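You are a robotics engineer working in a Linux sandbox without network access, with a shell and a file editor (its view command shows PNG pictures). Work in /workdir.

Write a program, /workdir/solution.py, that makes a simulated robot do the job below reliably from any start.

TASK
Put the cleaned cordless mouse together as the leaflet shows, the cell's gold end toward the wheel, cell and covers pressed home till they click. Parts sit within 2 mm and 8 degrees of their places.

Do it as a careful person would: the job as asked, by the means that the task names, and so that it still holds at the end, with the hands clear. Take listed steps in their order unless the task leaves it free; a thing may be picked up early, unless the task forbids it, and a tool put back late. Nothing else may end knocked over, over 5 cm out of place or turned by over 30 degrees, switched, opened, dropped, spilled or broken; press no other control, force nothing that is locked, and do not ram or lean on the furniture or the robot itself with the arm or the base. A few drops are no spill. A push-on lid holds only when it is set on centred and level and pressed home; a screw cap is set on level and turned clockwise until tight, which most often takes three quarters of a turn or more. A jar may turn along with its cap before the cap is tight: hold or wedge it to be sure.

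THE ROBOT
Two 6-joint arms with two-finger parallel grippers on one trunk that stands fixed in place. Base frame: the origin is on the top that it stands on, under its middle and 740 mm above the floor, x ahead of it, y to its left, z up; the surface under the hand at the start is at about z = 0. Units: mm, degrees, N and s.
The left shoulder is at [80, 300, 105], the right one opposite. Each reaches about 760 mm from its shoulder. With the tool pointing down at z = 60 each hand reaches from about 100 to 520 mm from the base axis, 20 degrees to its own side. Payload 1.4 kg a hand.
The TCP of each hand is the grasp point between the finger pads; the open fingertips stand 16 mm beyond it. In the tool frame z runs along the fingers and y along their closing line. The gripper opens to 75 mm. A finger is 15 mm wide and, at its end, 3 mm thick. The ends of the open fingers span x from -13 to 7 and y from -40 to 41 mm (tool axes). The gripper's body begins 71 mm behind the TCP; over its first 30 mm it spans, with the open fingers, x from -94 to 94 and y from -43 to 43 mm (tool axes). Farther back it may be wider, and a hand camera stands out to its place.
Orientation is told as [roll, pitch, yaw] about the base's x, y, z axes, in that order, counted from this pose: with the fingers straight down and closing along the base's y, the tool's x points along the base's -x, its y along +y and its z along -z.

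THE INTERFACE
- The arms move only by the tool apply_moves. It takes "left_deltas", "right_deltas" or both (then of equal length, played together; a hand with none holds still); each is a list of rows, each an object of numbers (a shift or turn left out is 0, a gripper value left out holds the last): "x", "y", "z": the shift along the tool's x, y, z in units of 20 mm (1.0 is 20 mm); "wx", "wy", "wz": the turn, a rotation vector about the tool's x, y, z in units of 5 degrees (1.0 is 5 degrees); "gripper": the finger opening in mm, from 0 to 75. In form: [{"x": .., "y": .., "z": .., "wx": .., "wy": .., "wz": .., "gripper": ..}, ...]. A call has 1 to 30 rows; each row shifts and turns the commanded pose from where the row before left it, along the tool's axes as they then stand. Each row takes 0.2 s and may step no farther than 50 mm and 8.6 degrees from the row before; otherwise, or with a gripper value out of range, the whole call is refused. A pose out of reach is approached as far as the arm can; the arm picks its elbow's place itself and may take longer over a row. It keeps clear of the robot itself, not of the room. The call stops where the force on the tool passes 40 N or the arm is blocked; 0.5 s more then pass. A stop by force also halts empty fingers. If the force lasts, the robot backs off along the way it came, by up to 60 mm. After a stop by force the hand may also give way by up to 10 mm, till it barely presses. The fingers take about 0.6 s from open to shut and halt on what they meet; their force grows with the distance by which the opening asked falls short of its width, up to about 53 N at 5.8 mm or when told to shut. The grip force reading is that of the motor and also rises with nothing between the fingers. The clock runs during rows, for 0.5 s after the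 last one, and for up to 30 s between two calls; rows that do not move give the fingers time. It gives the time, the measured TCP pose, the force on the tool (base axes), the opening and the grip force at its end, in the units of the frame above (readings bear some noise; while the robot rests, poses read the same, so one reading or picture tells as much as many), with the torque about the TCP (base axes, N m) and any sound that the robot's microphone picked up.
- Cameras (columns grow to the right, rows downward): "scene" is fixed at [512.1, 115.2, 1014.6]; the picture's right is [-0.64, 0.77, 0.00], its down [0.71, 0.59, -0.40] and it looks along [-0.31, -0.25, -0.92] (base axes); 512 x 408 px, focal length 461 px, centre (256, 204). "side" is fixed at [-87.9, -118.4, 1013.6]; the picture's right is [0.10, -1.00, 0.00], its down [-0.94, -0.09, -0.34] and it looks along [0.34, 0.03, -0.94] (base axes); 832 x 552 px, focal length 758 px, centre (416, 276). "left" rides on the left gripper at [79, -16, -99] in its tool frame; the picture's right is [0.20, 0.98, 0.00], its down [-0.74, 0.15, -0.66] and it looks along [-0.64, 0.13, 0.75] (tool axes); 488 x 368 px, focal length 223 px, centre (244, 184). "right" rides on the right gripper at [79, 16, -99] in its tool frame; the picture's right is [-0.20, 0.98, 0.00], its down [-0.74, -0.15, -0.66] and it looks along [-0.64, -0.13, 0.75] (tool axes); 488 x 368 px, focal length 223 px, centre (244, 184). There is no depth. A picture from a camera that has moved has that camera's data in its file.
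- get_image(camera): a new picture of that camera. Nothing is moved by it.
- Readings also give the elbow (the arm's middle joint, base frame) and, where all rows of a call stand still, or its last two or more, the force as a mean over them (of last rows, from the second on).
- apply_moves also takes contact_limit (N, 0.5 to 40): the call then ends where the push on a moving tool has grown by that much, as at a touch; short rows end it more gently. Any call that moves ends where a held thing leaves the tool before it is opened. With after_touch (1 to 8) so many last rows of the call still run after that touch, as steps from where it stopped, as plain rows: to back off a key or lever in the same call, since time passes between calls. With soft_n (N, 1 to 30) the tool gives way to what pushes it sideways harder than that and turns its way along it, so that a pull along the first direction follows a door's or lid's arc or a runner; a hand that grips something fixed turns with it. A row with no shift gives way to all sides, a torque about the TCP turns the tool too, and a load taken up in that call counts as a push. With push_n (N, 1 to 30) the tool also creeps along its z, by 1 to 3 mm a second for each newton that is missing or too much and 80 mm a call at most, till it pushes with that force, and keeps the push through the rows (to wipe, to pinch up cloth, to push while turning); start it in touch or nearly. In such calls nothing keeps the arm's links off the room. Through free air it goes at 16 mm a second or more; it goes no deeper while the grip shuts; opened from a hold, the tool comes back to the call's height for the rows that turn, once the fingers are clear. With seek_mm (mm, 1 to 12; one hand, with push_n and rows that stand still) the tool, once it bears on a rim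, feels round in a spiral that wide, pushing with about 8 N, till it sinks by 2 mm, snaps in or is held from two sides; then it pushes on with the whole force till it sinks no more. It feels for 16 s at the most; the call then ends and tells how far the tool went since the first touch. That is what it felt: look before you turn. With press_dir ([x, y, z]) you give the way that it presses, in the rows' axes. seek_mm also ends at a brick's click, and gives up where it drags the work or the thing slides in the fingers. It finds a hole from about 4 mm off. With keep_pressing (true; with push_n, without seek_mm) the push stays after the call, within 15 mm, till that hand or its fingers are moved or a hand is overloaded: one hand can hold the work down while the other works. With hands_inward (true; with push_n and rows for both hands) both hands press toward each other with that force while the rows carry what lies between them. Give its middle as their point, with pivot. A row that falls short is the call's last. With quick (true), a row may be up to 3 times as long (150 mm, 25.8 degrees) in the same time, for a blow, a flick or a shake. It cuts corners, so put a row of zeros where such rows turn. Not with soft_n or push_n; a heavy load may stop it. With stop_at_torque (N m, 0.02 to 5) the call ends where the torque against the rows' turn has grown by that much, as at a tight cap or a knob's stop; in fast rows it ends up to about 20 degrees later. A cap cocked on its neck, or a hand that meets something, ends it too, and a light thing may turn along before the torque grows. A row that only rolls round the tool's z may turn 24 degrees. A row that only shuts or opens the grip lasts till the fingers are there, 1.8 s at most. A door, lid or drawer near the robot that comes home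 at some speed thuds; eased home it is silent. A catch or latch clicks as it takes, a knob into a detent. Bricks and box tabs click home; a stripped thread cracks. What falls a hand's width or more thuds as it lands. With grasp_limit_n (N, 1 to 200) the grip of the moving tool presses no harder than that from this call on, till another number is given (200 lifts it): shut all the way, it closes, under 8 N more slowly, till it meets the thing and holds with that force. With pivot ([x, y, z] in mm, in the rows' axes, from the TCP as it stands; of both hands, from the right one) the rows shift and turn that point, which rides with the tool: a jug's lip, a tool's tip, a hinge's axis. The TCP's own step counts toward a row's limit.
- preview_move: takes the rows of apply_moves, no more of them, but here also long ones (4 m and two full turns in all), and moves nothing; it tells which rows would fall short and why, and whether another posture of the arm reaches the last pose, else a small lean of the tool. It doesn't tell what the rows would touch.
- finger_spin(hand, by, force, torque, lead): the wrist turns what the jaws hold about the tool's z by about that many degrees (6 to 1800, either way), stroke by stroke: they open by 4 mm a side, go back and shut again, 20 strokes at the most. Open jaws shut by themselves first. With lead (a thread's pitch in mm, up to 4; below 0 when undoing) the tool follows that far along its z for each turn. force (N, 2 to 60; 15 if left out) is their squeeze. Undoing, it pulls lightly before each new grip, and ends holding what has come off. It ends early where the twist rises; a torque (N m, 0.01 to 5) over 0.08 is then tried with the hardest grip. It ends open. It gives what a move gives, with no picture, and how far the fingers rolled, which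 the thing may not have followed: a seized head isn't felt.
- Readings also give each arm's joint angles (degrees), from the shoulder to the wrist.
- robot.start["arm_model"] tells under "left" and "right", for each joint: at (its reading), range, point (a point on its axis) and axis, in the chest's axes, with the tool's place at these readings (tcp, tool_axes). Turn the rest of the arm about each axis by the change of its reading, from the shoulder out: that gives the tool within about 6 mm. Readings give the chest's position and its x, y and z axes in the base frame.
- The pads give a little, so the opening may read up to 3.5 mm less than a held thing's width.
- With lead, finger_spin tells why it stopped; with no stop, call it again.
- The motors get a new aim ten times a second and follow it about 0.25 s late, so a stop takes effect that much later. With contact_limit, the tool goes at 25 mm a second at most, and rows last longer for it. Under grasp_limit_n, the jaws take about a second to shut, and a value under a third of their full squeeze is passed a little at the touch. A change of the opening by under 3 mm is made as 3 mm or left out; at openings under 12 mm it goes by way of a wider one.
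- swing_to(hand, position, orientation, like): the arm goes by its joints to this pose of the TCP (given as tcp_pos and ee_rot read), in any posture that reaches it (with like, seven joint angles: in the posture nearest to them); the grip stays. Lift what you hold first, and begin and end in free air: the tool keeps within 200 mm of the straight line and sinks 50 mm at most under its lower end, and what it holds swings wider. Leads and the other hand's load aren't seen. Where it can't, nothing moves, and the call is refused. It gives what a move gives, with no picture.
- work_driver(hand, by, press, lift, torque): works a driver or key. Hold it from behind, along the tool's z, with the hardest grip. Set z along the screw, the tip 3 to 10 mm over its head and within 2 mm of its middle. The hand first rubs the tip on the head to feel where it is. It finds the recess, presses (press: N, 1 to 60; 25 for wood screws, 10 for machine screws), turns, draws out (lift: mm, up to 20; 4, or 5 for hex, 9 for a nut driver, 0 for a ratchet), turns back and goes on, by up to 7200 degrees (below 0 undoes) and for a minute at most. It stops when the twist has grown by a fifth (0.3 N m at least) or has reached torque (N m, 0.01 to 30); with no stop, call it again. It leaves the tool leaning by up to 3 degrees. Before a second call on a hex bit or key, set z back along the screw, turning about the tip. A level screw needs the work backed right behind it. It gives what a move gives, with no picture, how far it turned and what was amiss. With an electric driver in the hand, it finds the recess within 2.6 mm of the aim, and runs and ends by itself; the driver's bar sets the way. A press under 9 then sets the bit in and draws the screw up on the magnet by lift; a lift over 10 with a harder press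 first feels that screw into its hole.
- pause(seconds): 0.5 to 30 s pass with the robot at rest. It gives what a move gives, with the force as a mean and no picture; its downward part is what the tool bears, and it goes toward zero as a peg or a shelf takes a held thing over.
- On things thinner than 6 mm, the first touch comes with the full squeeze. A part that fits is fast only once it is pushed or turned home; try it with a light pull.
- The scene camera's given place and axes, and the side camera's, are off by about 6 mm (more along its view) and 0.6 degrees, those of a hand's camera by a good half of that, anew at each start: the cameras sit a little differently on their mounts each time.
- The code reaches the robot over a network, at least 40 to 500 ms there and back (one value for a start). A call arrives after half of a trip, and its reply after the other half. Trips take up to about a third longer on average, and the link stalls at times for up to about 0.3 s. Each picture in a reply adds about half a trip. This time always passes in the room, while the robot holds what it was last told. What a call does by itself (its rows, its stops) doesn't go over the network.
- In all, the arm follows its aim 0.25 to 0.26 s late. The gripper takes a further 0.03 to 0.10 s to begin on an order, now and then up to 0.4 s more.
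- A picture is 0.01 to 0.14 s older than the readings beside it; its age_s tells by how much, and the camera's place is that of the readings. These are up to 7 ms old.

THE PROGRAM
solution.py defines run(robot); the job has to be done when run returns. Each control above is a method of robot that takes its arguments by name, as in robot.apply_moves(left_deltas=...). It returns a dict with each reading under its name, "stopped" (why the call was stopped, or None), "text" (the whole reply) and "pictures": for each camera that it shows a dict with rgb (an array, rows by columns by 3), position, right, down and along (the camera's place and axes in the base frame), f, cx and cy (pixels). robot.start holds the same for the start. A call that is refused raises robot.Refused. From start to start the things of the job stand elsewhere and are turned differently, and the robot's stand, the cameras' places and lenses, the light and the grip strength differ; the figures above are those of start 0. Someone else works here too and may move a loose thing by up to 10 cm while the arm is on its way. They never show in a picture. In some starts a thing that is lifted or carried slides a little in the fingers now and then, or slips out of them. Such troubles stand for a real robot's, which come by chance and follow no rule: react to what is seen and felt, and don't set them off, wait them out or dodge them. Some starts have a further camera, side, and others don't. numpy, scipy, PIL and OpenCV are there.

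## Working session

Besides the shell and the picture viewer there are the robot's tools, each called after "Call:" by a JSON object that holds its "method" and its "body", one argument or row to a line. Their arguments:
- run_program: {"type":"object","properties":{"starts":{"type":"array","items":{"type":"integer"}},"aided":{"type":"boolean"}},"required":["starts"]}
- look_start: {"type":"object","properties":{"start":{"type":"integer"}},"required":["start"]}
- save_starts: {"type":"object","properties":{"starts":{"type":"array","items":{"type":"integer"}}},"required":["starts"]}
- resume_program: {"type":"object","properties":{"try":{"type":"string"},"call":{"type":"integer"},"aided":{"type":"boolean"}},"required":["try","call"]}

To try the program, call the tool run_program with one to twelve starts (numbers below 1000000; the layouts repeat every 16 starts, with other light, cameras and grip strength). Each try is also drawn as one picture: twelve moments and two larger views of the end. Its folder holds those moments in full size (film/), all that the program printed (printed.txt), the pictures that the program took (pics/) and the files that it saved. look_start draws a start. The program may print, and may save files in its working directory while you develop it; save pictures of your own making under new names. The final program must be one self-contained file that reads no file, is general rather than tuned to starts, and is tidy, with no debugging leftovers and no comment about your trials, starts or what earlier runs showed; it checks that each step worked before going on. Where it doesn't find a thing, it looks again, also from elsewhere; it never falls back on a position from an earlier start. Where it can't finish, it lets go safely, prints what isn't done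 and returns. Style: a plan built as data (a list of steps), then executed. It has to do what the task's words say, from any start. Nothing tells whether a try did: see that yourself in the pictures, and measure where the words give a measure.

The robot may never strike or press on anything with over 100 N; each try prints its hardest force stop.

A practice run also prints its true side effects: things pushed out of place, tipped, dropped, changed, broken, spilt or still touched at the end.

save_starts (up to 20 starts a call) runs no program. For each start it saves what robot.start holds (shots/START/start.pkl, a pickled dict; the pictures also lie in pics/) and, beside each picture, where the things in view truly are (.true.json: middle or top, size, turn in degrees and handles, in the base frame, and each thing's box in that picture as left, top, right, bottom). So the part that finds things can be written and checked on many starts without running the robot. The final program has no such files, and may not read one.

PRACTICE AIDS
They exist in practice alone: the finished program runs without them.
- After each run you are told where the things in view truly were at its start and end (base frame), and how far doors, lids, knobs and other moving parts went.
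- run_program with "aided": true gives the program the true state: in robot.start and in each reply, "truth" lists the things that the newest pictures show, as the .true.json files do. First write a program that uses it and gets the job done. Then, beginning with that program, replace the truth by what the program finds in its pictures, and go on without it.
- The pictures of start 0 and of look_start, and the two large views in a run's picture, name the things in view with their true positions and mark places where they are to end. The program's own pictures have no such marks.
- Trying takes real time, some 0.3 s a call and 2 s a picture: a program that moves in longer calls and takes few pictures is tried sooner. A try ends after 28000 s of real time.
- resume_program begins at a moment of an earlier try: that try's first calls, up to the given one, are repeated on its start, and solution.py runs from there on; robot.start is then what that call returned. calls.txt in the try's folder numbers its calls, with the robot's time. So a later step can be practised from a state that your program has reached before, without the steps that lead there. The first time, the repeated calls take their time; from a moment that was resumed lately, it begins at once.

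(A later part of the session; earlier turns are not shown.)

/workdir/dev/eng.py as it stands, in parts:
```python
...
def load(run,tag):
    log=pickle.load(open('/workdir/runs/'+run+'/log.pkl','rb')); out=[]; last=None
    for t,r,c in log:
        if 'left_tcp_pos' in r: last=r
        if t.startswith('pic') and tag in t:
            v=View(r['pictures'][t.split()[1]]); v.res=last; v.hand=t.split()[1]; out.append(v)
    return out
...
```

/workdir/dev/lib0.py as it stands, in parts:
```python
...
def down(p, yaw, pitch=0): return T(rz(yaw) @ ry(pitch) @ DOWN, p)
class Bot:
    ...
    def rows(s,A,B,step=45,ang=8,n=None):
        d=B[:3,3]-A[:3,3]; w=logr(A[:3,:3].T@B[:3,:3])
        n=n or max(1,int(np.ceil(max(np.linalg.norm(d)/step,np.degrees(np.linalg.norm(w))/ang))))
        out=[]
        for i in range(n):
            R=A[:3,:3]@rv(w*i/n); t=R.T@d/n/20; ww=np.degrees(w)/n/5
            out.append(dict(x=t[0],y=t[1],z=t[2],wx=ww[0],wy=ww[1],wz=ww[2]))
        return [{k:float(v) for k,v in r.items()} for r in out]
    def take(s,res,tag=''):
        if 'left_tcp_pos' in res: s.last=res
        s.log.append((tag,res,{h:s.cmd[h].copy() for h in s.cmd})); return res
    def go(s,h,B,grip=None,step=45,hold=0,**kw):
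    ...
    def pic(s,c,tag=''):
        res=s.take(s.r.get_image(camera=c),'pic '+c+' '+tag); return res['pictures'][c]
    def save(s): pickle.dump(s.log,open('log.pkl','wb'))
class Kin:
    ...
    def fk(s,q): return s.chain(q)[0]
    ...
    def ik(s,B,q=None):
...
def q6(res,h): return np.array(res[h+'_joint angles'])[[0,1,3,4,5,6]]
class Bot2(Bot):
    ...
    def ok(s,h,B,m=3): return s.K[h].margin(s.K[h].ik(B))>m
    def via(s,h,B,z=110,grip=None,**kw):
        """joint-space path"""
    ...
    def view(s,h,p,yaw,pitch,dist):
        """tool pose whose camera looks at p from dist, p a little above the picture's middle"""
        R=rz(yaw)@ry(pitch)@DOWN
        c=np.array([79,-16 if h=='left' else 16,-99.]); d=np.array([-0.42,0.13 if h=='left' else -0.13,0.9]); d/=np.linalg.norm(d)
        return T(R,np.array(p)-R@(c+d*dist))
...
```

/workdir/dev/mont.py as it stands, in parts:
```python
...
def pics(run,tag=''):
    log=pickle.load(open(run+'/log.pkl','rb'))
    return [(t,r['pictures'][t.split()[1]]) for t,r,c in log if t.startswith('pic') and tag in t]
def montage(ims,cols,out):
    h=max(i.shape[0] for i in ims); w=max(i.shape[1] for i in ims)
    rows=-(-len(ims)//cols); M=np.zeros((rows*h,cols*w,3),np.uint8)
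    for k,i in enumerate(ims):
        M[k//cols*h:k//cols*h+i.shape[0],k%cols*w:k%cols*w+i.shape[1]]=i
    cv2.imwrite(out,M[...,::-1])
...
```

```bash
cd /workdir/dev; cat fit_all.py; cat fit_b.py; cat e3.py
```

```text
from eng import *
import sys
def G(p): return type('P',(),p)
shell_p=dict(a=27,b=54,e=2.6,ch=1.1,z0=1.8,zf=5,lo=3.3,lh=3.8,li=4.7,lz=10,px=10,py=12,pr=1.5,pz=9,pz2=11,pr2=0.6,
 gy0=6,gy1=6.9,gx=5,gz=19.2,sy0=-48.4,sy1=-47.6,sx=5,sz=19.2,cx0=7.6,cx1=10,c1=-3,c2=-38,cw=2,cz=14.6,plx=15,ply=-8,pll=3,plw=0.8,mx=15,my=-30.4,ml=3,mw=1.4)
def shell(p):
    g=G(p); O=lambda d:oval(g.a-d,g.b-d,g.e)
    P=[(np.vstack([level(O(g.ch),0),level(O(0),g.z0),level(O(0),g.zf)]),'shell')]
    lo,hi,inn=O(g.lo),O(g.lh),O(g.li)
    for i in range(64):
        k=[i-1,i]
        P.append((np.vstack([level(lo[k],4.9),level(hi[k],g.lz),level(inn[k],4.9),level(inn[k],g.lz)]),'shell'))
    P+=mirror([(lathe(2,[(g.pr,1),(g.pr,g.pz),(g.pr2,g.pz2)],(g.px,g.py,0),12),'shell')]+[(box(g.cx0,g.cx1,y-g.cw,y+g.cw,g.zf,g.cz),'shell') for y in(g.c1,g.c2)])
    z=g.zf
    P+=[(box(-g.gx,g.gx,g.gy0,g.gy1,z,g.gz),'gold'),(box(-g.sx,g.sx,g.sy0,g.sy1,z,g.sz),'steel'),
      (box(g.plx-g.pll,g.plx+g.pll,g.ply-g.plw,g.ply+g.plw,z,z+.1),'white'),(box(g.plx-g.plw,g.plx+g.plw,g.ply-g.pll,g.ply+g.pll,z,z+.1),'white'),
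      (box(g.mx-g.ml,g.mx+g.ml,g.my-g.mw,g.my+g.mw,z,z+.1),'white')]
    return P
board_p=dict(w=15,y0=-15,y1=15,t=1.6,rx=10,ry=-10,R=4.3,r=2.1,cx=4,cy0=-13.5,cy1=-8.5,cz=3,fx0=4.6,fx1=7.6,fy0=0,fy1=11,fz=11.5,fz1=13.5,fz2=16,n0=2,n1=4,fx2=6,sx0=9.5,sx1=14.5,sy0=1,sy1=13,sz=7.5,bx=12,by=10)
def board(p):
    g=G(p); c=(g.fy0+g.fy1)/2
    horn=lambda s,e:box(g.fx0,g.fx1,c+s*g.n0,e,g.fz,g.fz1)+list(itertools.product((g.fx2,g.fx1),(c+s*g.n1,e),(g.fz2,)))
    return [(box(-g.w,g.w,g.y0,g.y1,0,g.t),'pcb'),(box(-g.cx,g.cx,g.cy0,g.cy1,g.t,g.cz),'black')]+mirror([
     (lathe(2,[(g.R,g.t),(g.R,g.t+.05)],(g.rx,g.ry,0)),'white'),(lathe(2,[(g.r,g.t),(g.r,g.t+.1)],(g.rx,g.ry,0)),'pcb'),
     (box(g.fx0,g.fx1,g.fy0,g.fy1,g.t,g.fz),'white'),(horn(-1,g.fy0),'white'),(horn(1,g.fy1),'white'),
     (box(g.sx0,g.sx1,g.sy0,g.sy1,g.t,g.sz),'black'),(box(g.bx-1.2,g.bx+1.2,g.by-.8,g.by+.8,g.sz,g.sz+.7),'red')])
wheel_p=dict(R=12,w=3.5,R2=11.3,w2=2.8,h=8.5,ar=1.5,al=8.5)
def wheel(p):
    g=G(p); at=(0,0,12)
    return [(lathe(0,[(g.R2,-g.w),(g.R,-g.w2),(g.R,g.w2),(g.R2,g.w)],at,36),'black'),(lathe(0,[(g.h,-g.w-.1),(g.h,g.w+.1)],at),'white'),(lathe(0,[(g.ar,-g.al),(g.ar,g.al)],at,16),'white')]
cell_p=dict(R=7.1,y0=-25,y1=10.5,y2=24,y3=25.2,nr=2.5,sr=5.5)
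def cell(p):
    g=G(p); at=(0,0,7.1)
    return [(lathe(1,[(g.R,g.y0),(g.R,g.y1)],at,32),'blue'),(lathe(1,[(g.R,g.y1),(g.R,g.y2)],at,32),'gold'),(lathe(1,[(g.nr,g.y2),(g.nr,g.y3)],at,16),'steel'),(lathe(1,[(g.sr,g.y0-.1),(g.sr,g.y0)],at),'steel')]
def dome(g,sign,nt=25):
    o=oval(g.a,g.b,g.e,nt,0,np.pi,True); pts=[level(o,0)]
    for s in (1,.97,.92,.85,.75,.62,.47,.3,.15):
        xy=o*s; pts.append(level(xy,g.wall+g.wy*xy[:,1]/54+(g.H-g.wall+g.hy*xy[:,1]/54)*(1-s**g.m)**g.k))
    pts.append([[0,0,g.H]]); P=np.vstack(pts); P[:,1]=sign*(P[:,1]*(1-g.g/g.b)+g.g-27); return P
palm_p=dict(a=27,b=54,e=2.6,wall=14,wy=0,H=29,hy=0,m=2.2,k=0.8,g=0.1)
def palm(p): return [(dome(G(p),-1),'red')]
button_p=dict(palm_p)
def button(p): return [(dome(G(p),1),'black')]
JOBS={'shell':(shell,shell_p,lambda:[(load('008_start20','shell')+load('005_start4','mouse bottom'),flat(232,-50,178))],('a','b'),125),
'board':(board,board_p,lambda:[(load('007_start58','board'),flat(354,133,162))],('w','y0'),48),
'wheel':(wheel,wheel_p,lambda:[(load('007_start58','wheel'),flat(301,23,137)),(load('005_start4','wheel'),flat(191,83,69))],('R',),36),
'cell':(cell,cell_p,lambda:[(load('008_start20','cell')+load('005_start4','cell'),flat(321,42,-95))],('y0',),62),
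'palm':(palm,palm_p,lambda:[(load('007_start58','palm'),flat(245,-75,-160)),(load('005_start4','palm'),flat(280,-232,-111))],('a','b'),80),
'button':(button,button_p,lambda:[(load('008_start20','button')+load('005_start4','button'),flat(332,-63,149))],('a','b'),80)}
if __name__=='__main__':
  for name in sys.argv[1:]:
    build,par,ld,fixed,size=JOBS[name]; V=[]
    for vs,P in ld(): place(vs,P); V+=vs
    m=Model(build(par))
    for v in V: slide(v,m)
    fr={k:1.0 for k in par if k not in fixed}
    p=bundle(V,build,par,fr,[(5,0),(4,0),(3,0),(3,1),(3,1),(2.5,1),(2.5,1),(2,1),(1.5,1),(1.5,1)],sp=(4,1.5))
    print(np.round(np.std([untwist(inverse(v.M0)@v.M) for v in V],axis=0),1))
    sheet(V[:12],Model(build(p)),size,480,4,fn=name,z=12)
    pickle.dump((p,[v.M for v in V]),open(name+'3.pkl','wb'))
from fit_all import *
def walls(g,stuff):
    o=oval(27,54,2.6,25,0,np.pi,True); i=oval(27-g.t,54-g.t,2.6,25,0,np.pi,True)
    return [(np.vstack([level(e[k:k+2],z) for e in(o,i) for z in(0,g.wall)]),stuff) for k in range(24)]
def half(y): return 27*np.maximum(1-(y/54)**2.6,0)**(1/2.6)
def fin(P,sign,gap): 
    out=[]
    for p,s in P:
        p=np.array(p,float); p[:,1]=sign*(p[:,1]*(1-gap/54)+gap-27); out.append((p,s))
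    return out
palm_p=dict(t=2,wall=17,H=29,m=2.6,k=0.5,my=2.6,ky=0.5,g=0.2)
def palm(p):
    g=G(p); o=oval(27,54,2.6,25,0,np.pi,True); pts=[]
    for s in (1,.985,.95,.89,.8,.68,.52,.3):
        xy=o*s; f=(xy[:,1]/54/s)**2
        pts.append(level(xy,g.wall+(g.H-g.wall)*((1-f)*(1-s**g.m)**g.k+f*(1-s**g.my)**g.ky)))
    pts.append([[0,0,g.H]])
    return fin(walls(g,'red')+[(np.vstack(pts),'red')],-1,g.g)
button_p=dict(t=2,wall=17,H=29,m=2.6,k=0.5,h1=0.5,q=0.0,g=0.1,sx=5,s0=13,s1=39)
def button(p):
    g=G(p)
    def top(x,y): 
        t=y/54; return [x,y,g.wall+((g.H-g.wall)*(1-t)+g.h1*t+4*g.q*t*(1-t))*max(1-(abs(x)/max(half(y),1e-3))**g.m,0)**g.k]
    ys=54*np.sin(np.linspace(0,1.44,13)); side=[]
    for y in ys:
        w=half(y); side+=[[g.sx,y,g.wall]]+[top(g.sx+(w-g.sx)*s,y) for s in(0,.3,.55,.72,.85,.94,.985,1)]
    strip=lambda ys:[q for y in ys for x in(-g.sx,g.sx) for q in(top(x,y),[x,y,g.wall])]
    return fin(walls(g,'black')+mirror([(side,'black')])+[(strip((0,g.s0)),'grey'),(strip((g.s1,53.6)),'grey')],1,g.g)
JOBS['palm']=(palm,palm_p,JOBS['palm'][2],('wall',),80); JOBS['button']=(button,button_p,JOBS['button'][2],(),80)
cp=dict(cell_p,R=7,y1=9.5); JOBS['cell']=(cell,cp,JOBS['cell'][2],('y0','y2'),62)
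if __name__=='__main__':
  for name in sys.argv[1:]:
    build,par,ld,fixed,size=JOBS[name]; V=[]
    for vs,P in ld(): place(vs,P); V+=vs
    for v,M in zip(V,pickle.load(open(name+'3.pkl','rb'))[1]): v.M=M
    fr={k:1.0 for k in par if k not in fixed}
    p=bundle(V,build,par,fr,[(3,0),(3,1),(2.5,1),(2.5,1),(2,1),(1.5,1),(1.5,1)],sp=(4,1.5))
    sheet(V[:8],Model(build(p)),size,400,4,fn=name,z=10)
    pickle.dump((p,[v.M for v in V]),open(name+'4.pkl','wb'))
def run(robot):
    b=Bot2(robot)
    S=robot.start
    def snap(h,B,tag):
        if not b.ok(h,B): print('skip',tag); return
        r=b.via(h,B,z=70); b.pic(h,tag); print(tag,b.err(h),q6(r,h),r[h+'_force'])
    def close(h,p,yaw,pitch,tipz,xo=-0.17):
        R=rz(yaw)@ry(pitch)@DOWN
        c=np.array([79,-16 if h=='left' else 16,-99.]); d=np.array([xo,0.05 if h=='left' else -0.05,0.95]); d/=np.linalg.norm(d)
        dist=55
        while True:
            B=T(R,np.array(p)-R@(c+d*dist))
            tip=min((B@[x,y,16,1])[2] for x in(-13,7) for y in(-41,41))
            if tip>tipz and (B@[*c,1])[2]>62: return B
            dist+=2
    h='left'
    for name in NAMES:
        t=thing(S,name); p=np.array(t['centre'])
        az=np.degrees(np.arctan2(p[1]-300,p[0]-60))
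        big=name[-5:] in('shell','cover')
        for dy,pt in ((-100,-40),(-100,-20),(-90,0),(-55,-20),(-55,-45),(0,-45),(0,-25),(0,5),(55,-20),(55,-45),(100,-40),(100,-20),(90,0)):
            B=close(h,p,az+dy,pt,40 if big else 34,(-0.36 if big else -0.22) if pt>-40 else (-0.42 if big else -0.3))
            if max((B@[x,y,z,1])[0] for x in(-94,94) for y in(-45,45) for z in (0,-100))>LEAF: print('leaf',name); continue
            snap(h,B,name)
    b.save()
NAMES=['mouse bottom shell','button cover','penlight cell']
LEAF=480
```

View /workdir/start0/pics/000_left.png

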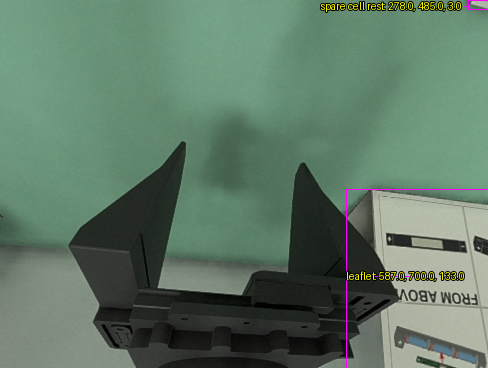

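View /workdir/start0/pics/000_side.png

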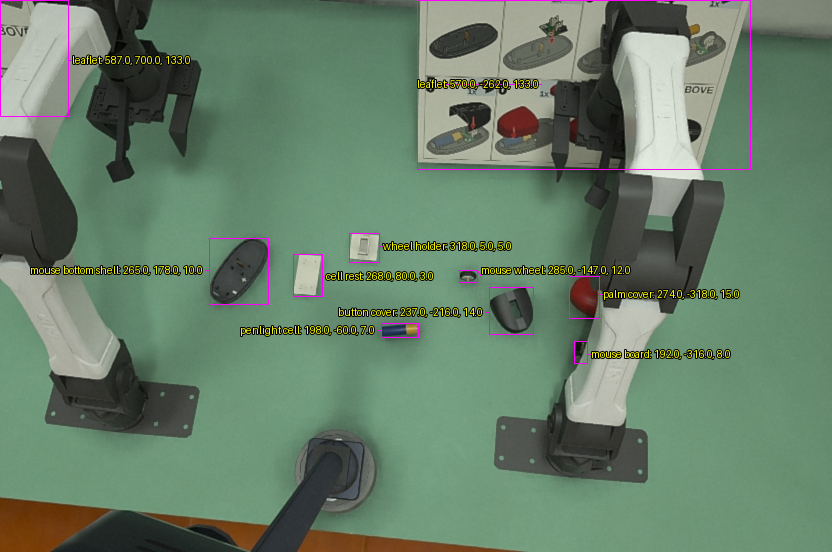

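```bash
cd /workdir/dev; cat mont.py mont2.py; python3 -c "
import pickle,numpy as np
np.set_printoptions(precision=3,suppress=True)
s=pickle.load(open('../shots/0/start.pkl','rb'))
print(s.keys())
for k,v in s['arm_model']['left'].items(): print(k,v)
for k,v in s['arm_model']['right'].items(): print(k,v)
"; cat ../runs/008_start20/printed.txt | head -50
```

```text
import sys,pickle,cv2,numpy as np
def pics(run,tag=''):
    log=pickle.load(open(run+'/log.pkl','rb'))
    return [(t,r['pictures'][t.split()[1]]) for t,r,c in log if t.startswith('pic') and tag in t]
def montage(ims,cols,out):
    h=max(i.shape[0] for i in ims); w=max(i.shape[1] for i in ims)
    rows=-(-len(ims)//cols); M=np.zeros((rows*h,cols*w,3),np.uint8)
    for k,i in enumerate(ims):
        M[k//cols*h:k//cols*h+i.shape[0],k%cols*w:k%cols*w+i.shape[1]]=i
    cv2.imwrite(out,M[...,::-1])
if __name__=='__main__':
    P=pics(sys.argv[1],sys.argv[2]); sc=float(sys.argv[3]); cols=int(sys.argv[4]); crop=eval(sys.argv[5]) if len(sys.argv)>5 else None
    g=float(sys.argv[6]) if len(sys.argv)>6 else 1
    ims=[]
    for t,p in P:
        im=p['rgb']
        if crop: im=im[crop[1]:crop[3],crop[0]:crop[2]]
        im=(255*(im/255)**g).astype(np.uint8)
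        ims.append(cv2.resize(im,None,fx=sc,fy=sc,interpolation=cv2.INTER_CUBIC))
    montage(ims,cols,'/workdir/w/a.png')
import sys,pickle,cv2,numpy as np
from mont import *
def proj(p,X):
    d=np.array(X)-p['position']; return np.array([p['cx']+p['f']*(d@p['right'])/(d@p['along']),p['cy']+p['f']*(d@p['down'])/(d@p['along'])]),d@p['along']
if __name__=='__main__':
    run,tag,X,size,out,cols,g=sys.argv[1],sys.argv[2],eval(sys.argv[3]),float(sys.argv[4]),int(sys.argv[5]),int(sys.argv[6]),float(sys.argv[7])
    ims=[]
    for t,p in pics(run,tag):
        (u,v),z=proj(p,X); k=out/(size*p['f']/z)
        M=np.array([[-k,0,out/2+k*u],[0,-k,out/2+k*v]])
        im=cv2.warpAffine((255*(p['rgb']/255)**g).astype(np.uint8),M,(out,out),flags=cv2.INTER_CUBIC)
        cv2.putText(im,str(len(ims)),(5,20),0,.7,(255,255,0),2); ims.append(im)
    montage(ims,cols,'/workdir/w/a.png')
dict_keys(['stopped', 'text', 'time', 'left_tcp_pos', 'left_ee_rot', 'left_force', 'left_torque', 'left_grip_width', 'left_grip_force', 'left_joint angles', 'left_elbow', 'right_tcp_pos', 'right_ee_rot', 'right_force', 'right_torque', 'right_grip_width', 'right_grip_force', 'right_joint angles', 'right_elbow', 'chest position', 'chest axes', 'pictures', 'arm_model'])
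at [0.65, 24.87, 0.0, 76.45, 79.82, 89.28, 1.08]
range [[-148.0, 173.0], [-88.0, 118.0], [0.0, 0.0], [2.0, 175.0], [-88.0, 88.0], [2.0, 178.0], [-118.0, 118.0]]
point [[60.0, 300.0, -40.9], [80.0, 299.7, 0.0], [80.0, 299.7, 0.0], [191.0, 298.5, 239.6], [443.0, 295.6, 250.3], [481.0, 295.2, 175.5], [440.8, 295.2, 141.0]]
axis [[0.0, 0.0, -1.0], [0.0114, 0.9999, 0.0], [0.0, 0.0, 0.0], [0.0114, 0.9999, 0.0], [0.0114, 0.9999, 0.0], [0.9997, -0.0114, -0.0199], [0.02, 0.0123, 0.9997]]
slides [False, False, False, False, False, False, False]
tcp [394.2, 293.3, 10.9]
tool_axes [[-0.9998, -0.0075, 0.0201], [-0.0078, 0.9999, -0.0121], [-0.02, -0.0123, -0.9997]]
at [0.62, 25.89, 0.0, 73.83, 81.48, 89.36, 0.94]
range [[-148.0, 173.0], [-88.0, 118.0], [0.0, 0.0], [2.0, 175.0], [-88.0, 88.0], [2.0, 178.0], [-118.0, 118.0]]
point [[60.0, -300.0, -40.9], [80.0, -299.8, 0.0], [80.0, -299.8, 0.0], [195.3, -298.5, 237.5], [446.9, -295.8, 255.3], [484.8, -295.4, 180.5], [444.6, -295.5, 146.0]]
axis [[0.0, 0.0, 1.0], [-0.0108, 0.9999, 0.0], [0.0, 0.0, 0.0], [-0.0108, 0.9999, 0.0], [-0.0108, 0.9999, 0.0], [-0.9997, -0.0108, 0.0211], [-0.0212, 0.011, -0.9997]]
slides [False, False, False, False, False, False, False]
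tcp [397.8, -293.8, 16.0]
tool_axes [[-0.9998, 0.0056, 0.0212], [0.0058, 0.9999, 0.0108], [-0.0212, 0.011, -0.9997]]
skip mouse bottom shell
mouse bottom shell (array([ 3. ,  1.3, 10.7]), array([-0.2, -1. ,  0.9])) [  63.1   29.4   79.    74.5   71.1 -100.4] [-0.6, -0.8, 1.5]
mouse bottom shell (array([ 0.8, -1.4, 11.9]), array([-1.3,  0.5, -0.6])) [ 73.   29.3  80.   69.5  89.1 -81.3] [0.9, -0.5, 1.8]
mouse bottom shell (array([-0.7,  1.7, -5.3]), array([ 1.8, -0.1, -1. ])) [ 62.8  26.1  87.9  56.4  74.3 -55.6] [2.0, -2.8, -0.6]
mouse bottom shell (array([-0.3,  1.2, -2.1]), array([1.6, 0.3, 0.5])) [ 47.   14.8 108.5  40.6  48.8 -64.8] [1.6, -2.3, 0.9]
mouse bottom shell (array([1.3, 0.9, 2.5]), array([ 0.7,  0.3, -0.6])) [ 61.7  -5.9 134.3   7.3  88.1  -1.9] [1.4, -0.7, 0.7]
mouse bottom shell (array([ 2.8, -0.9,  9. ]), array([-1.7, -0.6, -0.5])) [ 62.   14.3 103.2  35.8  88.8  -2. ] [-0.4, 1.2, 0.9]
skip mouse bottom shell
mouse bottom shell (array([ 0.8, -0.3,  9.9]), array([-1.1,  0.2, -0.5])) [ 63.4  20.4  92.7  54.1 105.5  52.5] [0.1, 0.6, 0.6]
mouse bottom shell (array([-1.3,  1.2, -2.6]), array([ 1.3,  1.1, -0.4])) [ 79.9  11.7 112.4  39.4 131.1  64. ] [0.8, -1.5, 0.8]
skip mouse bottom shell
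mouse bottom shell (array([ 0.5, -3.3,  9.8]), array([-1.1, -1.3, -1.1])) [ 65.4  25.4  85.3  71.6 110.3 101.1] [-0.6, 0.0, 1.1]
mouse bottom shell (array([ 0.2, -0.8,  8.9]), array([-0.1, -1.3,  0.5])) [54.2 25.7 86.1 67.4 90.9 80.9] [-0.8, -0.7, 1.9]
leaf button cover
button cover (array([-0.9, -0.7,  8.9]), array([-0.4, -1.1,  0.5])) [ 53.5  46.7  51.2  84.5  70.9 -99.7] [-2.5, 2.2, -1.0]
button cover (array([ 0.7,  0.3, 11.9]), array([-1.1,  0.1, -0.4])) [ 61.4  46.7  51.9  80.5  89.4 -82.1] [0.9, -0.2, 2.0]
button cover (array([ -1.9,   1.9, -12. ]), array([ 2.1,  0.6, -1. ])) [ 52.7  42.9  62.6  65.2  74.2 -55. ] [3.3, -4.2, 0.2]
button cover (array([-1.3, -0. , -5.2]), array([1.7, 0.9, 0.4])) [ 40.5  28.3  90.6  41.9  50.  -59.6] [2.2, -2.8, 0.8]
button cover (array([0.9, 1.6, 0.5]), array([ 0.7,  0.4, -0.5])) [ 51.4  10.3 118.    7.5  88.5  -1.7] [1.2, -2.0, 1.1]
button cover (array([ 3.3, -0.3, 10.1]), array([-1.7, -0.9, -0.5])) [51.5 28.6 82.8 41.7 88.8 -1.8] [-1.1, 2.4, 0.1]
skip button cover
button cover (array([ 1.8,  0.7, 14.5]), array([-1.4, -0.2, -0.7])) [ 52.2  35.3  69.5  61.7 105.3  51.8] [-0.5, 0.6, 0.5]
button cover (array([-1.3,  2.5, -6.1]), array([ 1.3,  1.6, -0.4])) [ 64.9  24.5  96.4  39.4 129.5  58.7] [1.3, -2.4, 1.0]
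skip button cover
button cover (array([ 0.4, -2.9, 14.2]), array([-1.4, -1.6, -1. ])) [ 54.   40.3  61.   80.1 110.1 100.5] [0.8, 0.0, 0.9]
button cover (array([ 0.4,  0.5, 11.4]), array([-0.3, -1.3,  0.8])) [44.4 40.9 61.9 76.1 90.7 82.1] [0.0, -0.7, 1.1]
penlight cell (array([-3.4,  2.4, -3.6]), array([ 2. ,  0.9, -0. ])) [  36.9   33.3   82.1   80.6   53.2 -112.3] [1.6, -1.5, -0.1]
penlight cell (array([-2. ,  1.2, -1.5]), array([ 0.2,  1.3, -0.5])) [ 47.7  25.   89.9  68.9  69.4 -98. ] [1.6, -1.6, 0.5]
penlight cell (array([ 0.2, -0.9, 11. ]), array([-1.3,  0.1, -0.3])) [ 57.8  25.5  87.5  66.1  89.2 -77.1] [0.6, 0.2, 1.2]
penlight cell (array([-1.3,  1.5, -3.2]), array([ 1.4,  0.1, -1. ])) [ 46.7  24.   91.9  53.2  74.8 -52.4] [2.0, -2.2, 1.2]
penlight cell (array([-0.8,  1.7, -0.1]), array([1.3, 0.7, 0.8])) [ 34.1  12.9 112.3  33.2  50.9 -56.6] [1.8, -0.9, -0.1]
penlight cell (array([0.7, 1.1, 5.1]), array([ 0. , -0.1, -0.7])) [ 42.3  -0.5 130.7   4.8  87.9  -2.1] [1.6, -0.3, 1.1]
penlight cell (array([ 3.8, -0.1, 11.8]), array([-1.1, -0.9, -0.1])) [ 42.7  15.8 101.9  35.9  88.9  -1.8] [0.3, 0.9, 1.2]
skip penlight cell
penlight cell (array([-5.3, -3.8, 11. ]), array([-0.9, -0.1, -1.3])) [ 41.9  18.4  96.6  51.4 104.8  49.4] [-0.2, 0.5, 1.2]
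penlight cell (array([-1.7,  1.3,  2.6]), array([ 0.3,  1.2, -0.4])) [ 53.8   8.7 117.   31.6 128.7  55.5] [1.3, -1.0, 1.0]
penlight cell (array([ 1.5,  0.9, 12.2]), array([-0.2, -1. , -0.7])) [ 53.8  27.1  88.   79.  128.2 113.7] [0.5, -0.3, 1.2]
penlight cell (array([-1.8,  1.2, -0.8]), array([1.1, 0.2, 0.6])) [ 42.1  20.8  95.6  67.3 110.5  98.6] [2.3, -2.4, 0.1]
penlight cell (array([-0.4,  0.1, 10.5]), array([ 0.2, -1.1,  0.6])) [31.  21.8 92.9 64.5 90.8 76.8] [0.5, 0.4, 1.5]
```

```bash
cd /workdir/dev; cat > e4.py <<'EOF'
def goq(b,h,q,n=None,hold=0,tag='q',**kw):
    B=b.K[h].fk(q); rows=b.rows(b.cmd[h],B,n=n)+[{} for _ in range(hold)]; b.cmd[h]=B
    r=b.take(b.r.apply_moves(**{h+'_deltas':rows},**kw),tag); r['qcmd']=np.array(q); return r
def run(robot):
    b=Bot2(robot)
    # own fingers
    for h,s in(('left',1),('right',-1)):
        b.via(h,down((330,s*200,90),-s*30,-25))
        for g in (75,55,35,15,0,75):
            r=b.go(h,b.cmd[h],grip=g,hold=5); b.pic(h,f'own {g}'); print(h,g,r[h+'_grip_width'],r[h+'_grip_force'])
    # other hand
    b.via('left',down((260,40,70),-50,0),grip=40)
    p=np.array([260,40,85.])
    for yaw,pitch,dist in((90,-60,230),(60,-60,230),(120,-60,230),(90,-45,230),(100,-70,220)):
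        B=b.view('right',p,yaw,pitch,dist); print(np.round(B[:3,3]),b.ok('right',B))
    B=b.view('right',p,80,-75,230)
    if b.ok('right',B):
        b.via('right',B)
        for yaw in(-50,-20,10,-80,-110,-140):
            b.go('left',down((260,40,70),yaw,0)); b.pic('right','other'); b.pic('left','otherown')
    b.via('right',down((330,-300,120),0,0))
    h='left'; B=down((240,0,60),-60,0); b.via(h,B); q0=b.K[h].ik(B)
    for j in range(6):
        amp=[1.5,3,3,3,3,3][j]; q=q0.copy()
        for d in list(np.linspace(0,amp,5)[1:])+list(np.linspace(amp,-amp,13)[1:])+list(np.linspace(-amp,0,7)[1:]):
            q[j]=q0[j]+d; r=goq(b,h,q,n=1,tag=f'stair {j}')
    print(r['text'])
    b.save()
EOF
cat lib0.py e4.py > ../solution.py
```

```text
(no output)
```

Call:
{"method": "run_program", "body": {
  "starts": [4],
  "aided": true
}}

```text
start 4: the program ran to its end; ended at 216 s after 180 calls; force stops 0; side effects: none; picture: runs/009_start4/film.png
truly, at the start (base frame, mm): mouse bottom shell middle [232.0, -50.0, 10.0], turned 178.0 degrees; mouse board middle [167.0, 295.0, 8.0], turned 85.0 degrees; mouse wheel middle [191.0, 83.0, 12.0], turned 69.0 degrees; penlight cell middle [321.0, 42.0, 7.0], turned -95.0 degrees; button cover middle [332.0, -63.0, 14.0], turned 149.0 degrees; palm cover middle [280.0, -232.0, 15.0], turned -111.0 degrees; wheel holder middle [318.0, 205.0, 5.0], turned -90.0 degrees; cell rest middle [268.0, 280.0, 3.0], turned -90.0 degrees; leaflet middle [550.0, -4.0, 133.0], turned -98.0 degrees; scorched cell middle [279.0, 685.0, 13.0], turned -90.0 degrees; spare cell rest middle [278.0, 685.0, 3.0], turned -90.0 degrees
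truly, at the end (base frame, mm): mouse bottom shell middle [232.0, -50.0, 10.0], turned 178.0 degrees; mouse board middle [167.0, 295.0, 8.0], turned 85.0 degrees; mouse wheel middle [191.0, 83.0, 12.0], turned 69.0 degrees; penlight cell middle [321.0, 42.0, 7.0], turned -95.0 degrees; button cover middle [337.0, -146.0, 14.0], turned 152.0 degrees; palm cover middle [280.0, -232.0, 15.0], turned -111.0 degrees; wheel holder middle [318.0, 205.0, 5.0], turned -90.0 degrees; leaflet middle [550.0, -4.0, 133.0], turned -98.0 degrees; cell rest middle [268.0, 280.0, 3.0], turned -90.0 degrees
True
[246. -48. 149.] True
[265. -58. 106.] True
STOP time: 67.8
left_tcp_pos: [260.6, 41.2, 65.8]
left_ee_rot: [-1.6, 0.0, -138.9]
left_force: [1.3, -2.0, 0.0]
left_torque: [0.05, 0.06, 0.03]
left_grip_width: 40.0
left_grip_force: 0.1
left_joint angles: [59.6, 16.0, 0.0, 99.9, 65.7, 89.7, -79.3]
left_elbow: [107.1, 220.1, 359.0]
right_tcp_pos: [274.1, -87.8, 104.6]
right_ee_rot: [17.4, -63.0, 50.8]
right_force: [-2.8, -0.6, -1.7]
right_torque: [0.06, -0.08, 0.03]
right_grip_width: 74.8
right_grip_force: 0.1
right_joint angles: [26.3, -28.1, 0.0, 150.7, 1.1, 51.4, -14.0]
right_elbow: [-34.1, -345.8, 338.0]
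right hand out of reach, approached as far as the arm can: row 6 (row 6: the arm would meet the other arm; short by 9.0 mm and 4.0 degrees)
right joints allow a turn about the tool's z of: [0.0, -40.0]
chest position: [0.1, 0.0, 104.9]
chest axes: [[1.0, 0.0, 0.0], [0.0, 1.0, 0.0], [0.0, 0.0, 1.0]]
STOP time: 72.6
left_tcp_pos: [230.8, 12.4, 97.1]
left_ee_rot: [-0.5, 2.2, -61.9]
left_force: [-1.4, 3.8, 2.9]
left_torque: [-0.49, -0.13, -0.19]
left_grip_width: 40.0
left_grip_force: 0.1
left_joint angles: [59.4, 26.0, 0.0, 79.3, 76.9, 89.6, -2.4]
left_elbow: [129.2, 183.0, 341.9]
left hand out of reach, approached as far as the arm can: row 20 (row 20: the arm would meet the other arm; short by 4.0 mm and 0.0 degrees)
right_tcp_pos: [279.5, -97.5, 95.6]
right_ee_rot: [16.1, -60.3, 48.5]
right_force: [-0.3, -3.6, -3.2]
right_torque: [0.32, -0.01, 0.15]
right_grip_width: 74.6
right_grip_force: 0.0
right_joint angles: [25.6, -27.7, 0.0, 150.6, 2.9, 54.5, -13.7]
right_elbow: [-32.9, -344.1, 338.9]
left joints allow a turn about the tool's z of: [0.0, -120.0]
chest position: [0.1, 0.0, 104.9]
chest axes: [[1.0, 0.0, 0.0], [0.0, 1.0, 0.0], [0.0, 0.0, 1.0]]
time: 216.3
left_tcp_pos: [251.0, 1.5, 94.0]
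left_ee_rot: [0.3, -2.7, -59.0]
left_force: [-0.1, 0.3, 0.4]
left_torque: [-0.01, -0.02, -0.04]
left_grip_width: 40.0
left_grip_force: 0.0
left_joint angles: [57.7, 25.8, 0.0, 79.5, 72.0, 90.2, -1.4]
left_elbow: [132.1, 185.9, 342.9]
right_tcp_pos: [277.1, -91.8, 101.8]
right_ee_rot: [17.8, -61.1, 48.6]
right_force: [0.1, -0.2, 0.2]
right_torque: [0.02, 0.0, -0.02]
right_grip_width: 74.8
right_grip_force: 0.0
right_joint angles: [25.9, -27.6, 0.0, 149.6, 3.3, 52.8, -13.6]
right_elbow: [-31.9, -345.2, 339.2]
left joints allow a turn about the tool's z of: [120.0, -120.0]
chest position: [0.1, 0.0, 104.9]
chest axes: [[1.0, 0.0, 0.0], [0.0, 1.0, 0.0], [0.0, 0.0, 1.0]]
```

```bash
cd /workdir/dev; export OMP_NUM_THREADS=1 OPENBLAS_NUM_THREADS=1; grep -v "^left_\|^right_\|^chest" ../runs/009_start4/printed.txt | head -24 | cut -c1-200; python3 - <<'EOF'
from mont import *
P=pics('../runs/009_start4','')
ims=[(255*(p['rgb']/255)**0.6).astype(np.uint8) for t,p in P if t in('pic left own 75','pic left own 35','pic left own 0','pic right own 55','pic right other')]
print([t for t,p in P])
montage(ims[:3]+ims[4:10],3,'/workdir/w/a.png')
EOF
```

```text
left 75 75.0 0.1
left 55 55.0 0.1
left 35 35.0 0.0
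left 15 15.0 0.0
left 0 0.0 41.9
left 75 75.0 0.1
right 75 75.0 0.1
right 55 55.0 0.0
right 35 35.0 0.0
right 15 15.0 0.1
right 0 0.0 41.6
right 75 74.8 0.1
[246. -62. 124.] True
[197. -41. 124.] True
[299. -55. 124.] True
[246. -48. 149.] True
[265. -58. 106.] True
STOP time: 67.8
right hand out of reach, approached as far as the arm can: row 6 (row 6: the arm would meet the other arm; short by 9.0 mm and 4.0 degrees)
right joints allow a turn about the tool's z of: [0.0, -40.0]
STOP time: 72.6
left hand out of reach, approached as far as the arm can: row 20 (row 20: the arm would meet the other arm; short by 4.0 mm and 0.0 degrees)
left joints allow a turn about the tool's z of: [0.0, -120.0]
time: 216.3
['pic left own 75', 'pic left own 55', 'pic left own 35', 'pic left own 15', 'pic left own 0', 'pic left own 75', 'pic right own 75', 'pic right own 55', 'pic right own 35', 'pic right own 15', 'pic right own 0', 'pic right own 75', 'pic right other', 'pic left otherown', 'pic right other', 'pic left otherown', 'pic right other', 'pic left otherown', 'pic right other', 'pic left otherown', 'pic right other', 'pic left otherown', 'pic right other', 'pic left otherown']
```

View /workdir/w/a.png

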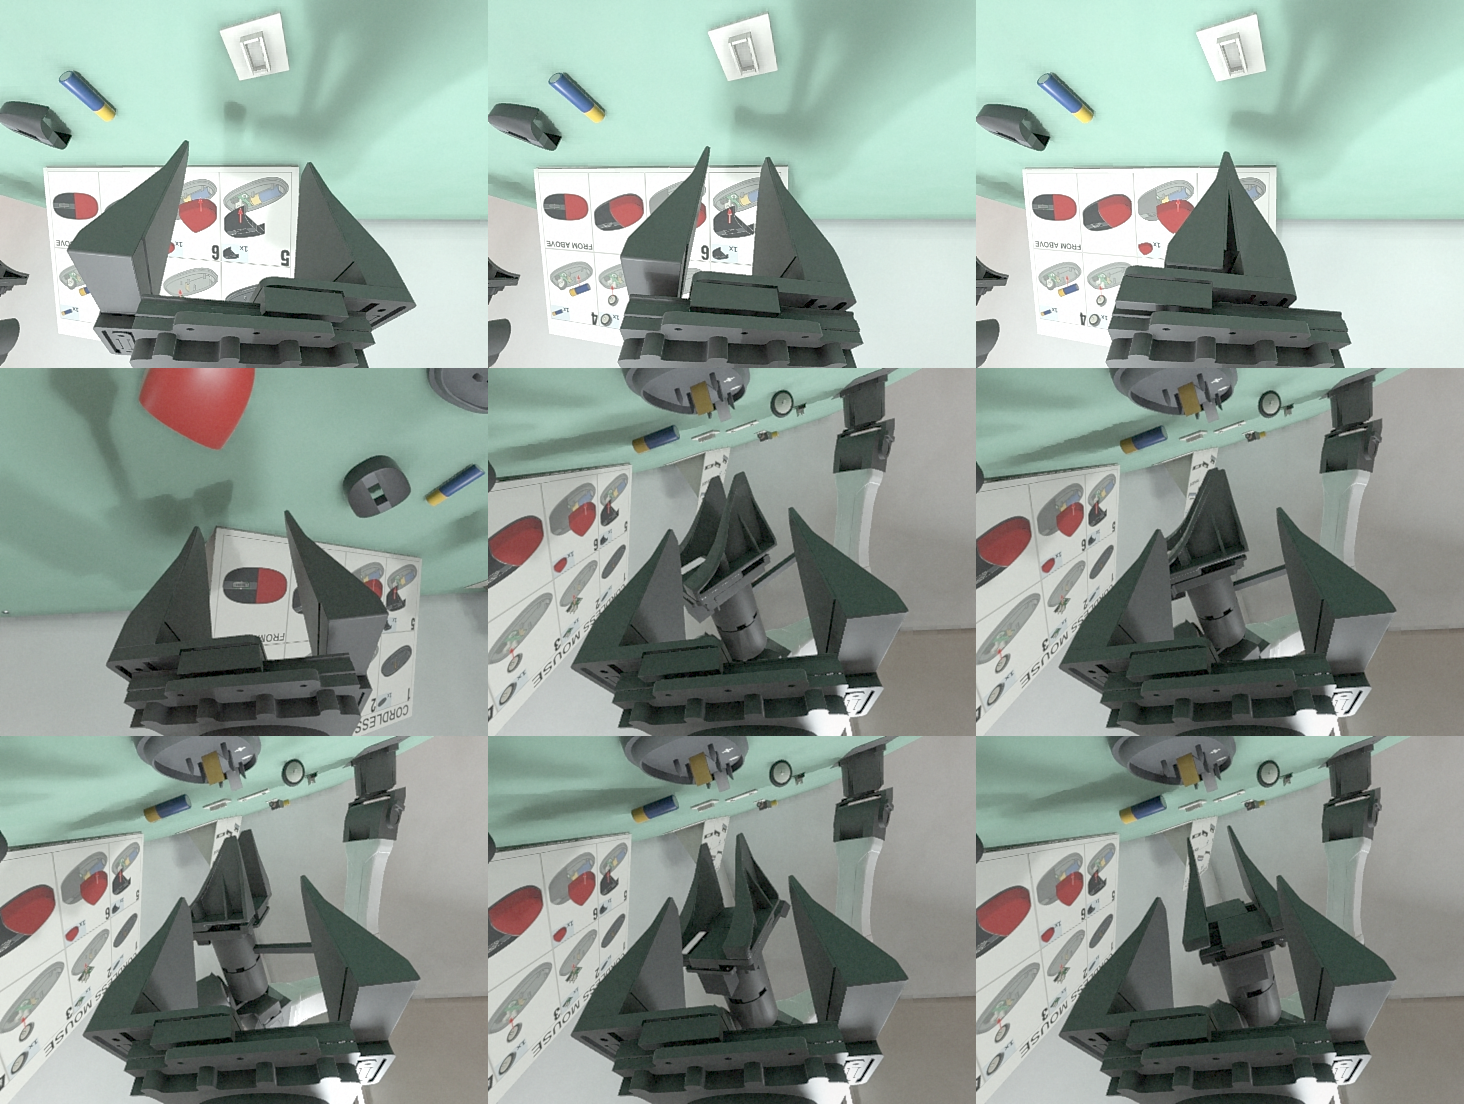

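```bash
cd /workdir/dev; export OMP_NUM_THREADS=1 OPENBLAS_NUM_THREADS=1; python3 - <<'EOF'
exec(open('lib0.py').read())
np.set_printoptions(precision=2,suppress=True,linewidth=220)
log=pickle.load(open('../runs/009_start4/log.pkl','rb'))
for j in range(6):
    R=[r for t,r,c in log if t==f'stair {j}']
    print(j,'cmd',np.array([r['qcmd'][j] for r in R]))
    print('  err',np.array([q6(r,'left')[j]-r['qcmd'][j] for r in R]))
from mont import *
P=[p for t,p in pics('../runs/009_start4','right other') if t=='pic right other']
ims=[cv2.resize((255*(p['rgb'][80:250,170:330]/255)**0.5).astype(np.uint8),None,fx=3,fy=3,interpolation=cv2.INTER_CUBIC) for p in P]
montage(ims,3,'/workdir/w/a.png')
EOF
```

```text
0 cmd [59.53 59.9  60.28 60.65 60.4  60.15 59.9  59.65 59.4  59.15 58.9  58.65 58.4  58.15 57.9  57.65 57.9  58.15 58.4  58.65 58.9  59.15]
  err [-0.13 -0.5  -0.88 -1.25 -1.   -0.75 -0.6  -0.35 -0.2  -0.15 -0.1  -0.15 -0.2   0.05 -0.6  -0.65 -1.   -1.15 -1.3  -1.45 -1.6  -1.85]
1 cmd [28.85 29.6  30.35 31.1  30.6  30.1  29.6  29.1  28.6  28.1  27.6  27.1  26.6  26.1  25.6  25.1  25.6  26.1  26.6  27.1  27.6  28.1 ]
  err [-1.75 -2.3  -2.95 -3.7  -3.2  -2.7  -2.2  -1.7  -1.3  -0.8  -0.3   0.1   0.1   0.3   0.2   0.3  -0.3  -0.8  -1.2  -1.7  -2.2  -2.7 ]
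2 cmd [84.97 85.72 86.47 87.22 86.72 86.22 85.72 85.22 84.72 84.22 83.72 83.22 82.72 82.22 81.72 81.22 81.72 82.22 82.72 83.22 83.72 84.22]
  err [-5.17 -5.22 -5.07 -4.82 -4.32 -3.82 -3.32 -3.72 -3.42 -3.82 -3.32 -3.42 -3.62 -3.52 -3.42 -3.72 -4.22 -4.62 -5.12 -5.42 -5.22 -5.62]
3 cmd [68.43 69.18 69.93 70.68 70.18 69.68 69.18 68.68 68.18 67.68 67.18 66.68 66.18 65.68 65.18 64.68 65.18 65.68 66.18 66.68 67.18 67.68]
  err [4.47 4.22 3.87 4.02 4.82 5.22 5.62 6.12 6.52 6.02 5.72 5.62 5.82 5.72 5.92 5.72 5.12 4.62 4.12 3.72 3.52 3.52]
4 cmd [90.75 91.5  92.25 93.   92.5  92.   91.5  91.   90.5  90.   89.5  89.   88.5  88.   87.5  87.   87.5  88.   88.5  89.   89.5  90.  ]
  err [-0.45 -0.7  -0.75 -0.8  -0.2   0.2   0.6   0.6   0.8   0.9   1.    1.4   1.8   2.2   2.3   2.5   2.    1.4   0.9   0.5   0.   -0.4 ]
5 cmd [-0.1   0.65  1.4   2.15  1.65  1.15  0.65  0.15 -0.35 -0.85 -1.35 -1.85 -2.35 -2.85 -3.35 -3.85 -3.35 -2.85 -2.35 -1.85 -1.35 -0.85]
  err [-0.6  -0.85 -0.8  -0.75 -0.15  0.25  0.75  1.15  1.15  1.25  1.35  1.35  1.45  1.35  1.45  1.45  0.85  0.35 -0.05 -0.55 -0.55 -0.55]
```

View /workdir/w/a.png

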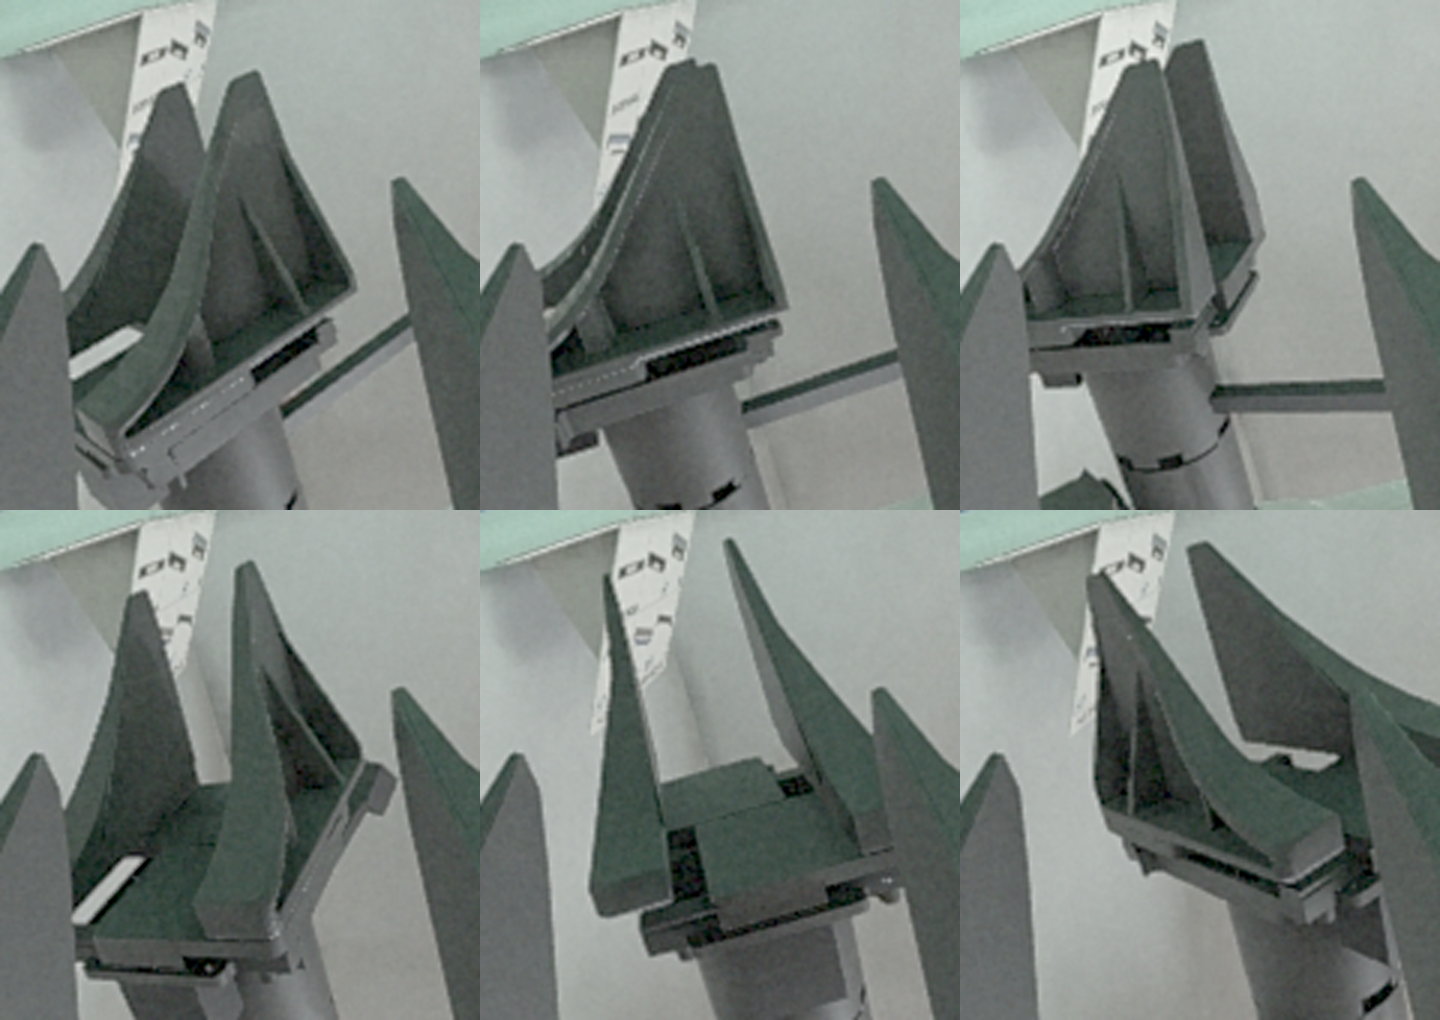

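```bash
cd /workdir/dev; cat > e5.py <<'EOF'
def goq(b,h,qs,tag='q',**kw):
    rows=[]
    for q in qs:
        B=b.K[h].fk(q); rows+=b.rows(b.cmd[h],B); b.cmd[h]=B
    r=b.take(b.r.apply_moves(**{h+'_deltas':rows},**kw),tag); r['qcmd']=np.array(q); return r
def run(robot):
    b=Bot2(robot)
    h='left'; B=down((240,0,70),-60,0); b.via(h,B); q0=b.K[h].ik(B)
    amp=np.array([1.8,2.8,2.2,2.2,2.2,2.2])
    for j in range(6):
        q=q0.copy()
        for d in [amp[j]*1.3]+list(np.linspace(amp[j]*0.5,-amp[j],20))+list(np.linspace(-amp[j]*.5,amp[j],20))+[-amp[j],0]:
            q[j]=q0[j]+d; r=goq(b,h,[q],tag=f'stair {j}')
    rng=np.random.default_rng(0)
    for n in (1,3,8):
      for size in (3,5):
        for s in (1,-1):
            S=s*np.array([1,1,1,-1,1,1])
            for k in range(5):
                goq(b,h,[q0-S*size*x for x in (0.5,1)],tag='back')
                qt=q0+rng.uniform(-.5,.5,6)
                goq(b,h,[q0-S*size+(qt-q0+S*size)*(i+1)/n for i in range(n)],tag=f'app {n} {size} {s}')
    b.save()
EOF
cat lib0.py e5.py > ../solution.py
```

```text
(no output)
```

Call:
{"method": "run_program", "body": {
  "starts": [4],
  "aided": true
}}

```text
start 4: the program ran to its end; ended at 468 s after 379 calls; force stops 0; side effects: none; picture: runs/010_start4/film.png
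truly, at the start (base frame, mm): mouse bottom shell middle [232.0, -50.0, 10.0], turned 178.0 degrees; mouse board middle [167.0, 295.0, 8.0], turned 85.0 degrees; mouse wheel middle [191.0, 83.0, 12.0], turned 69.0 degrees; penlight cell middle [321.0, 42.0, 7.0], turned -95.0 degrees; button cover middle [332.0, -63.0, 14.0], turned 149.0 degrees; palm cover middle [280.0, -232.0, 15.0], turned -111.0 degrees; wheel holder middle [318.0, 205.0, 5.0], turned -90.0 degrees; cell rest middle [268.0, 280.0, 3.0], turned -90.0 degrees; leaflet middle [550.0, -4.0, 133.0], turned -98.0 degrees; scorched cell middle [279.0, 685.0, 13.0], turned -90.0 degrees; spare cell rest middle [278.0, 685.0, 3.0], turned -90.0 degrees
truly, at the end (base frame, mm): mouse bottom shell middle [232.0, -50.0, 10.0], turned 178.0 degrees; mouse board middle [167.0, 295.0, 8.0], turned 85.0 degrees; mouse wheel middle [191.0, 83.0, 12.0], turned 69.0 degrees; penlight cell middle [321.0, 42.0, 7.0], turned -95.0 degrees; button cover middle [332.0, -63.0, 14.0], turned 149.0 degrees; palm cover middle [280.0, -232.0, 15.0], turned -111.0 degrees; wheel holder middle [318.0, 205.0, 5.0], turned -90.0 degrees; cell rest middle [268.0, 280.0, 3.0], turned -90.0 degrees; leaflet middle [550.0, -4.0, 133.0], turned -98.0 degrees
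```

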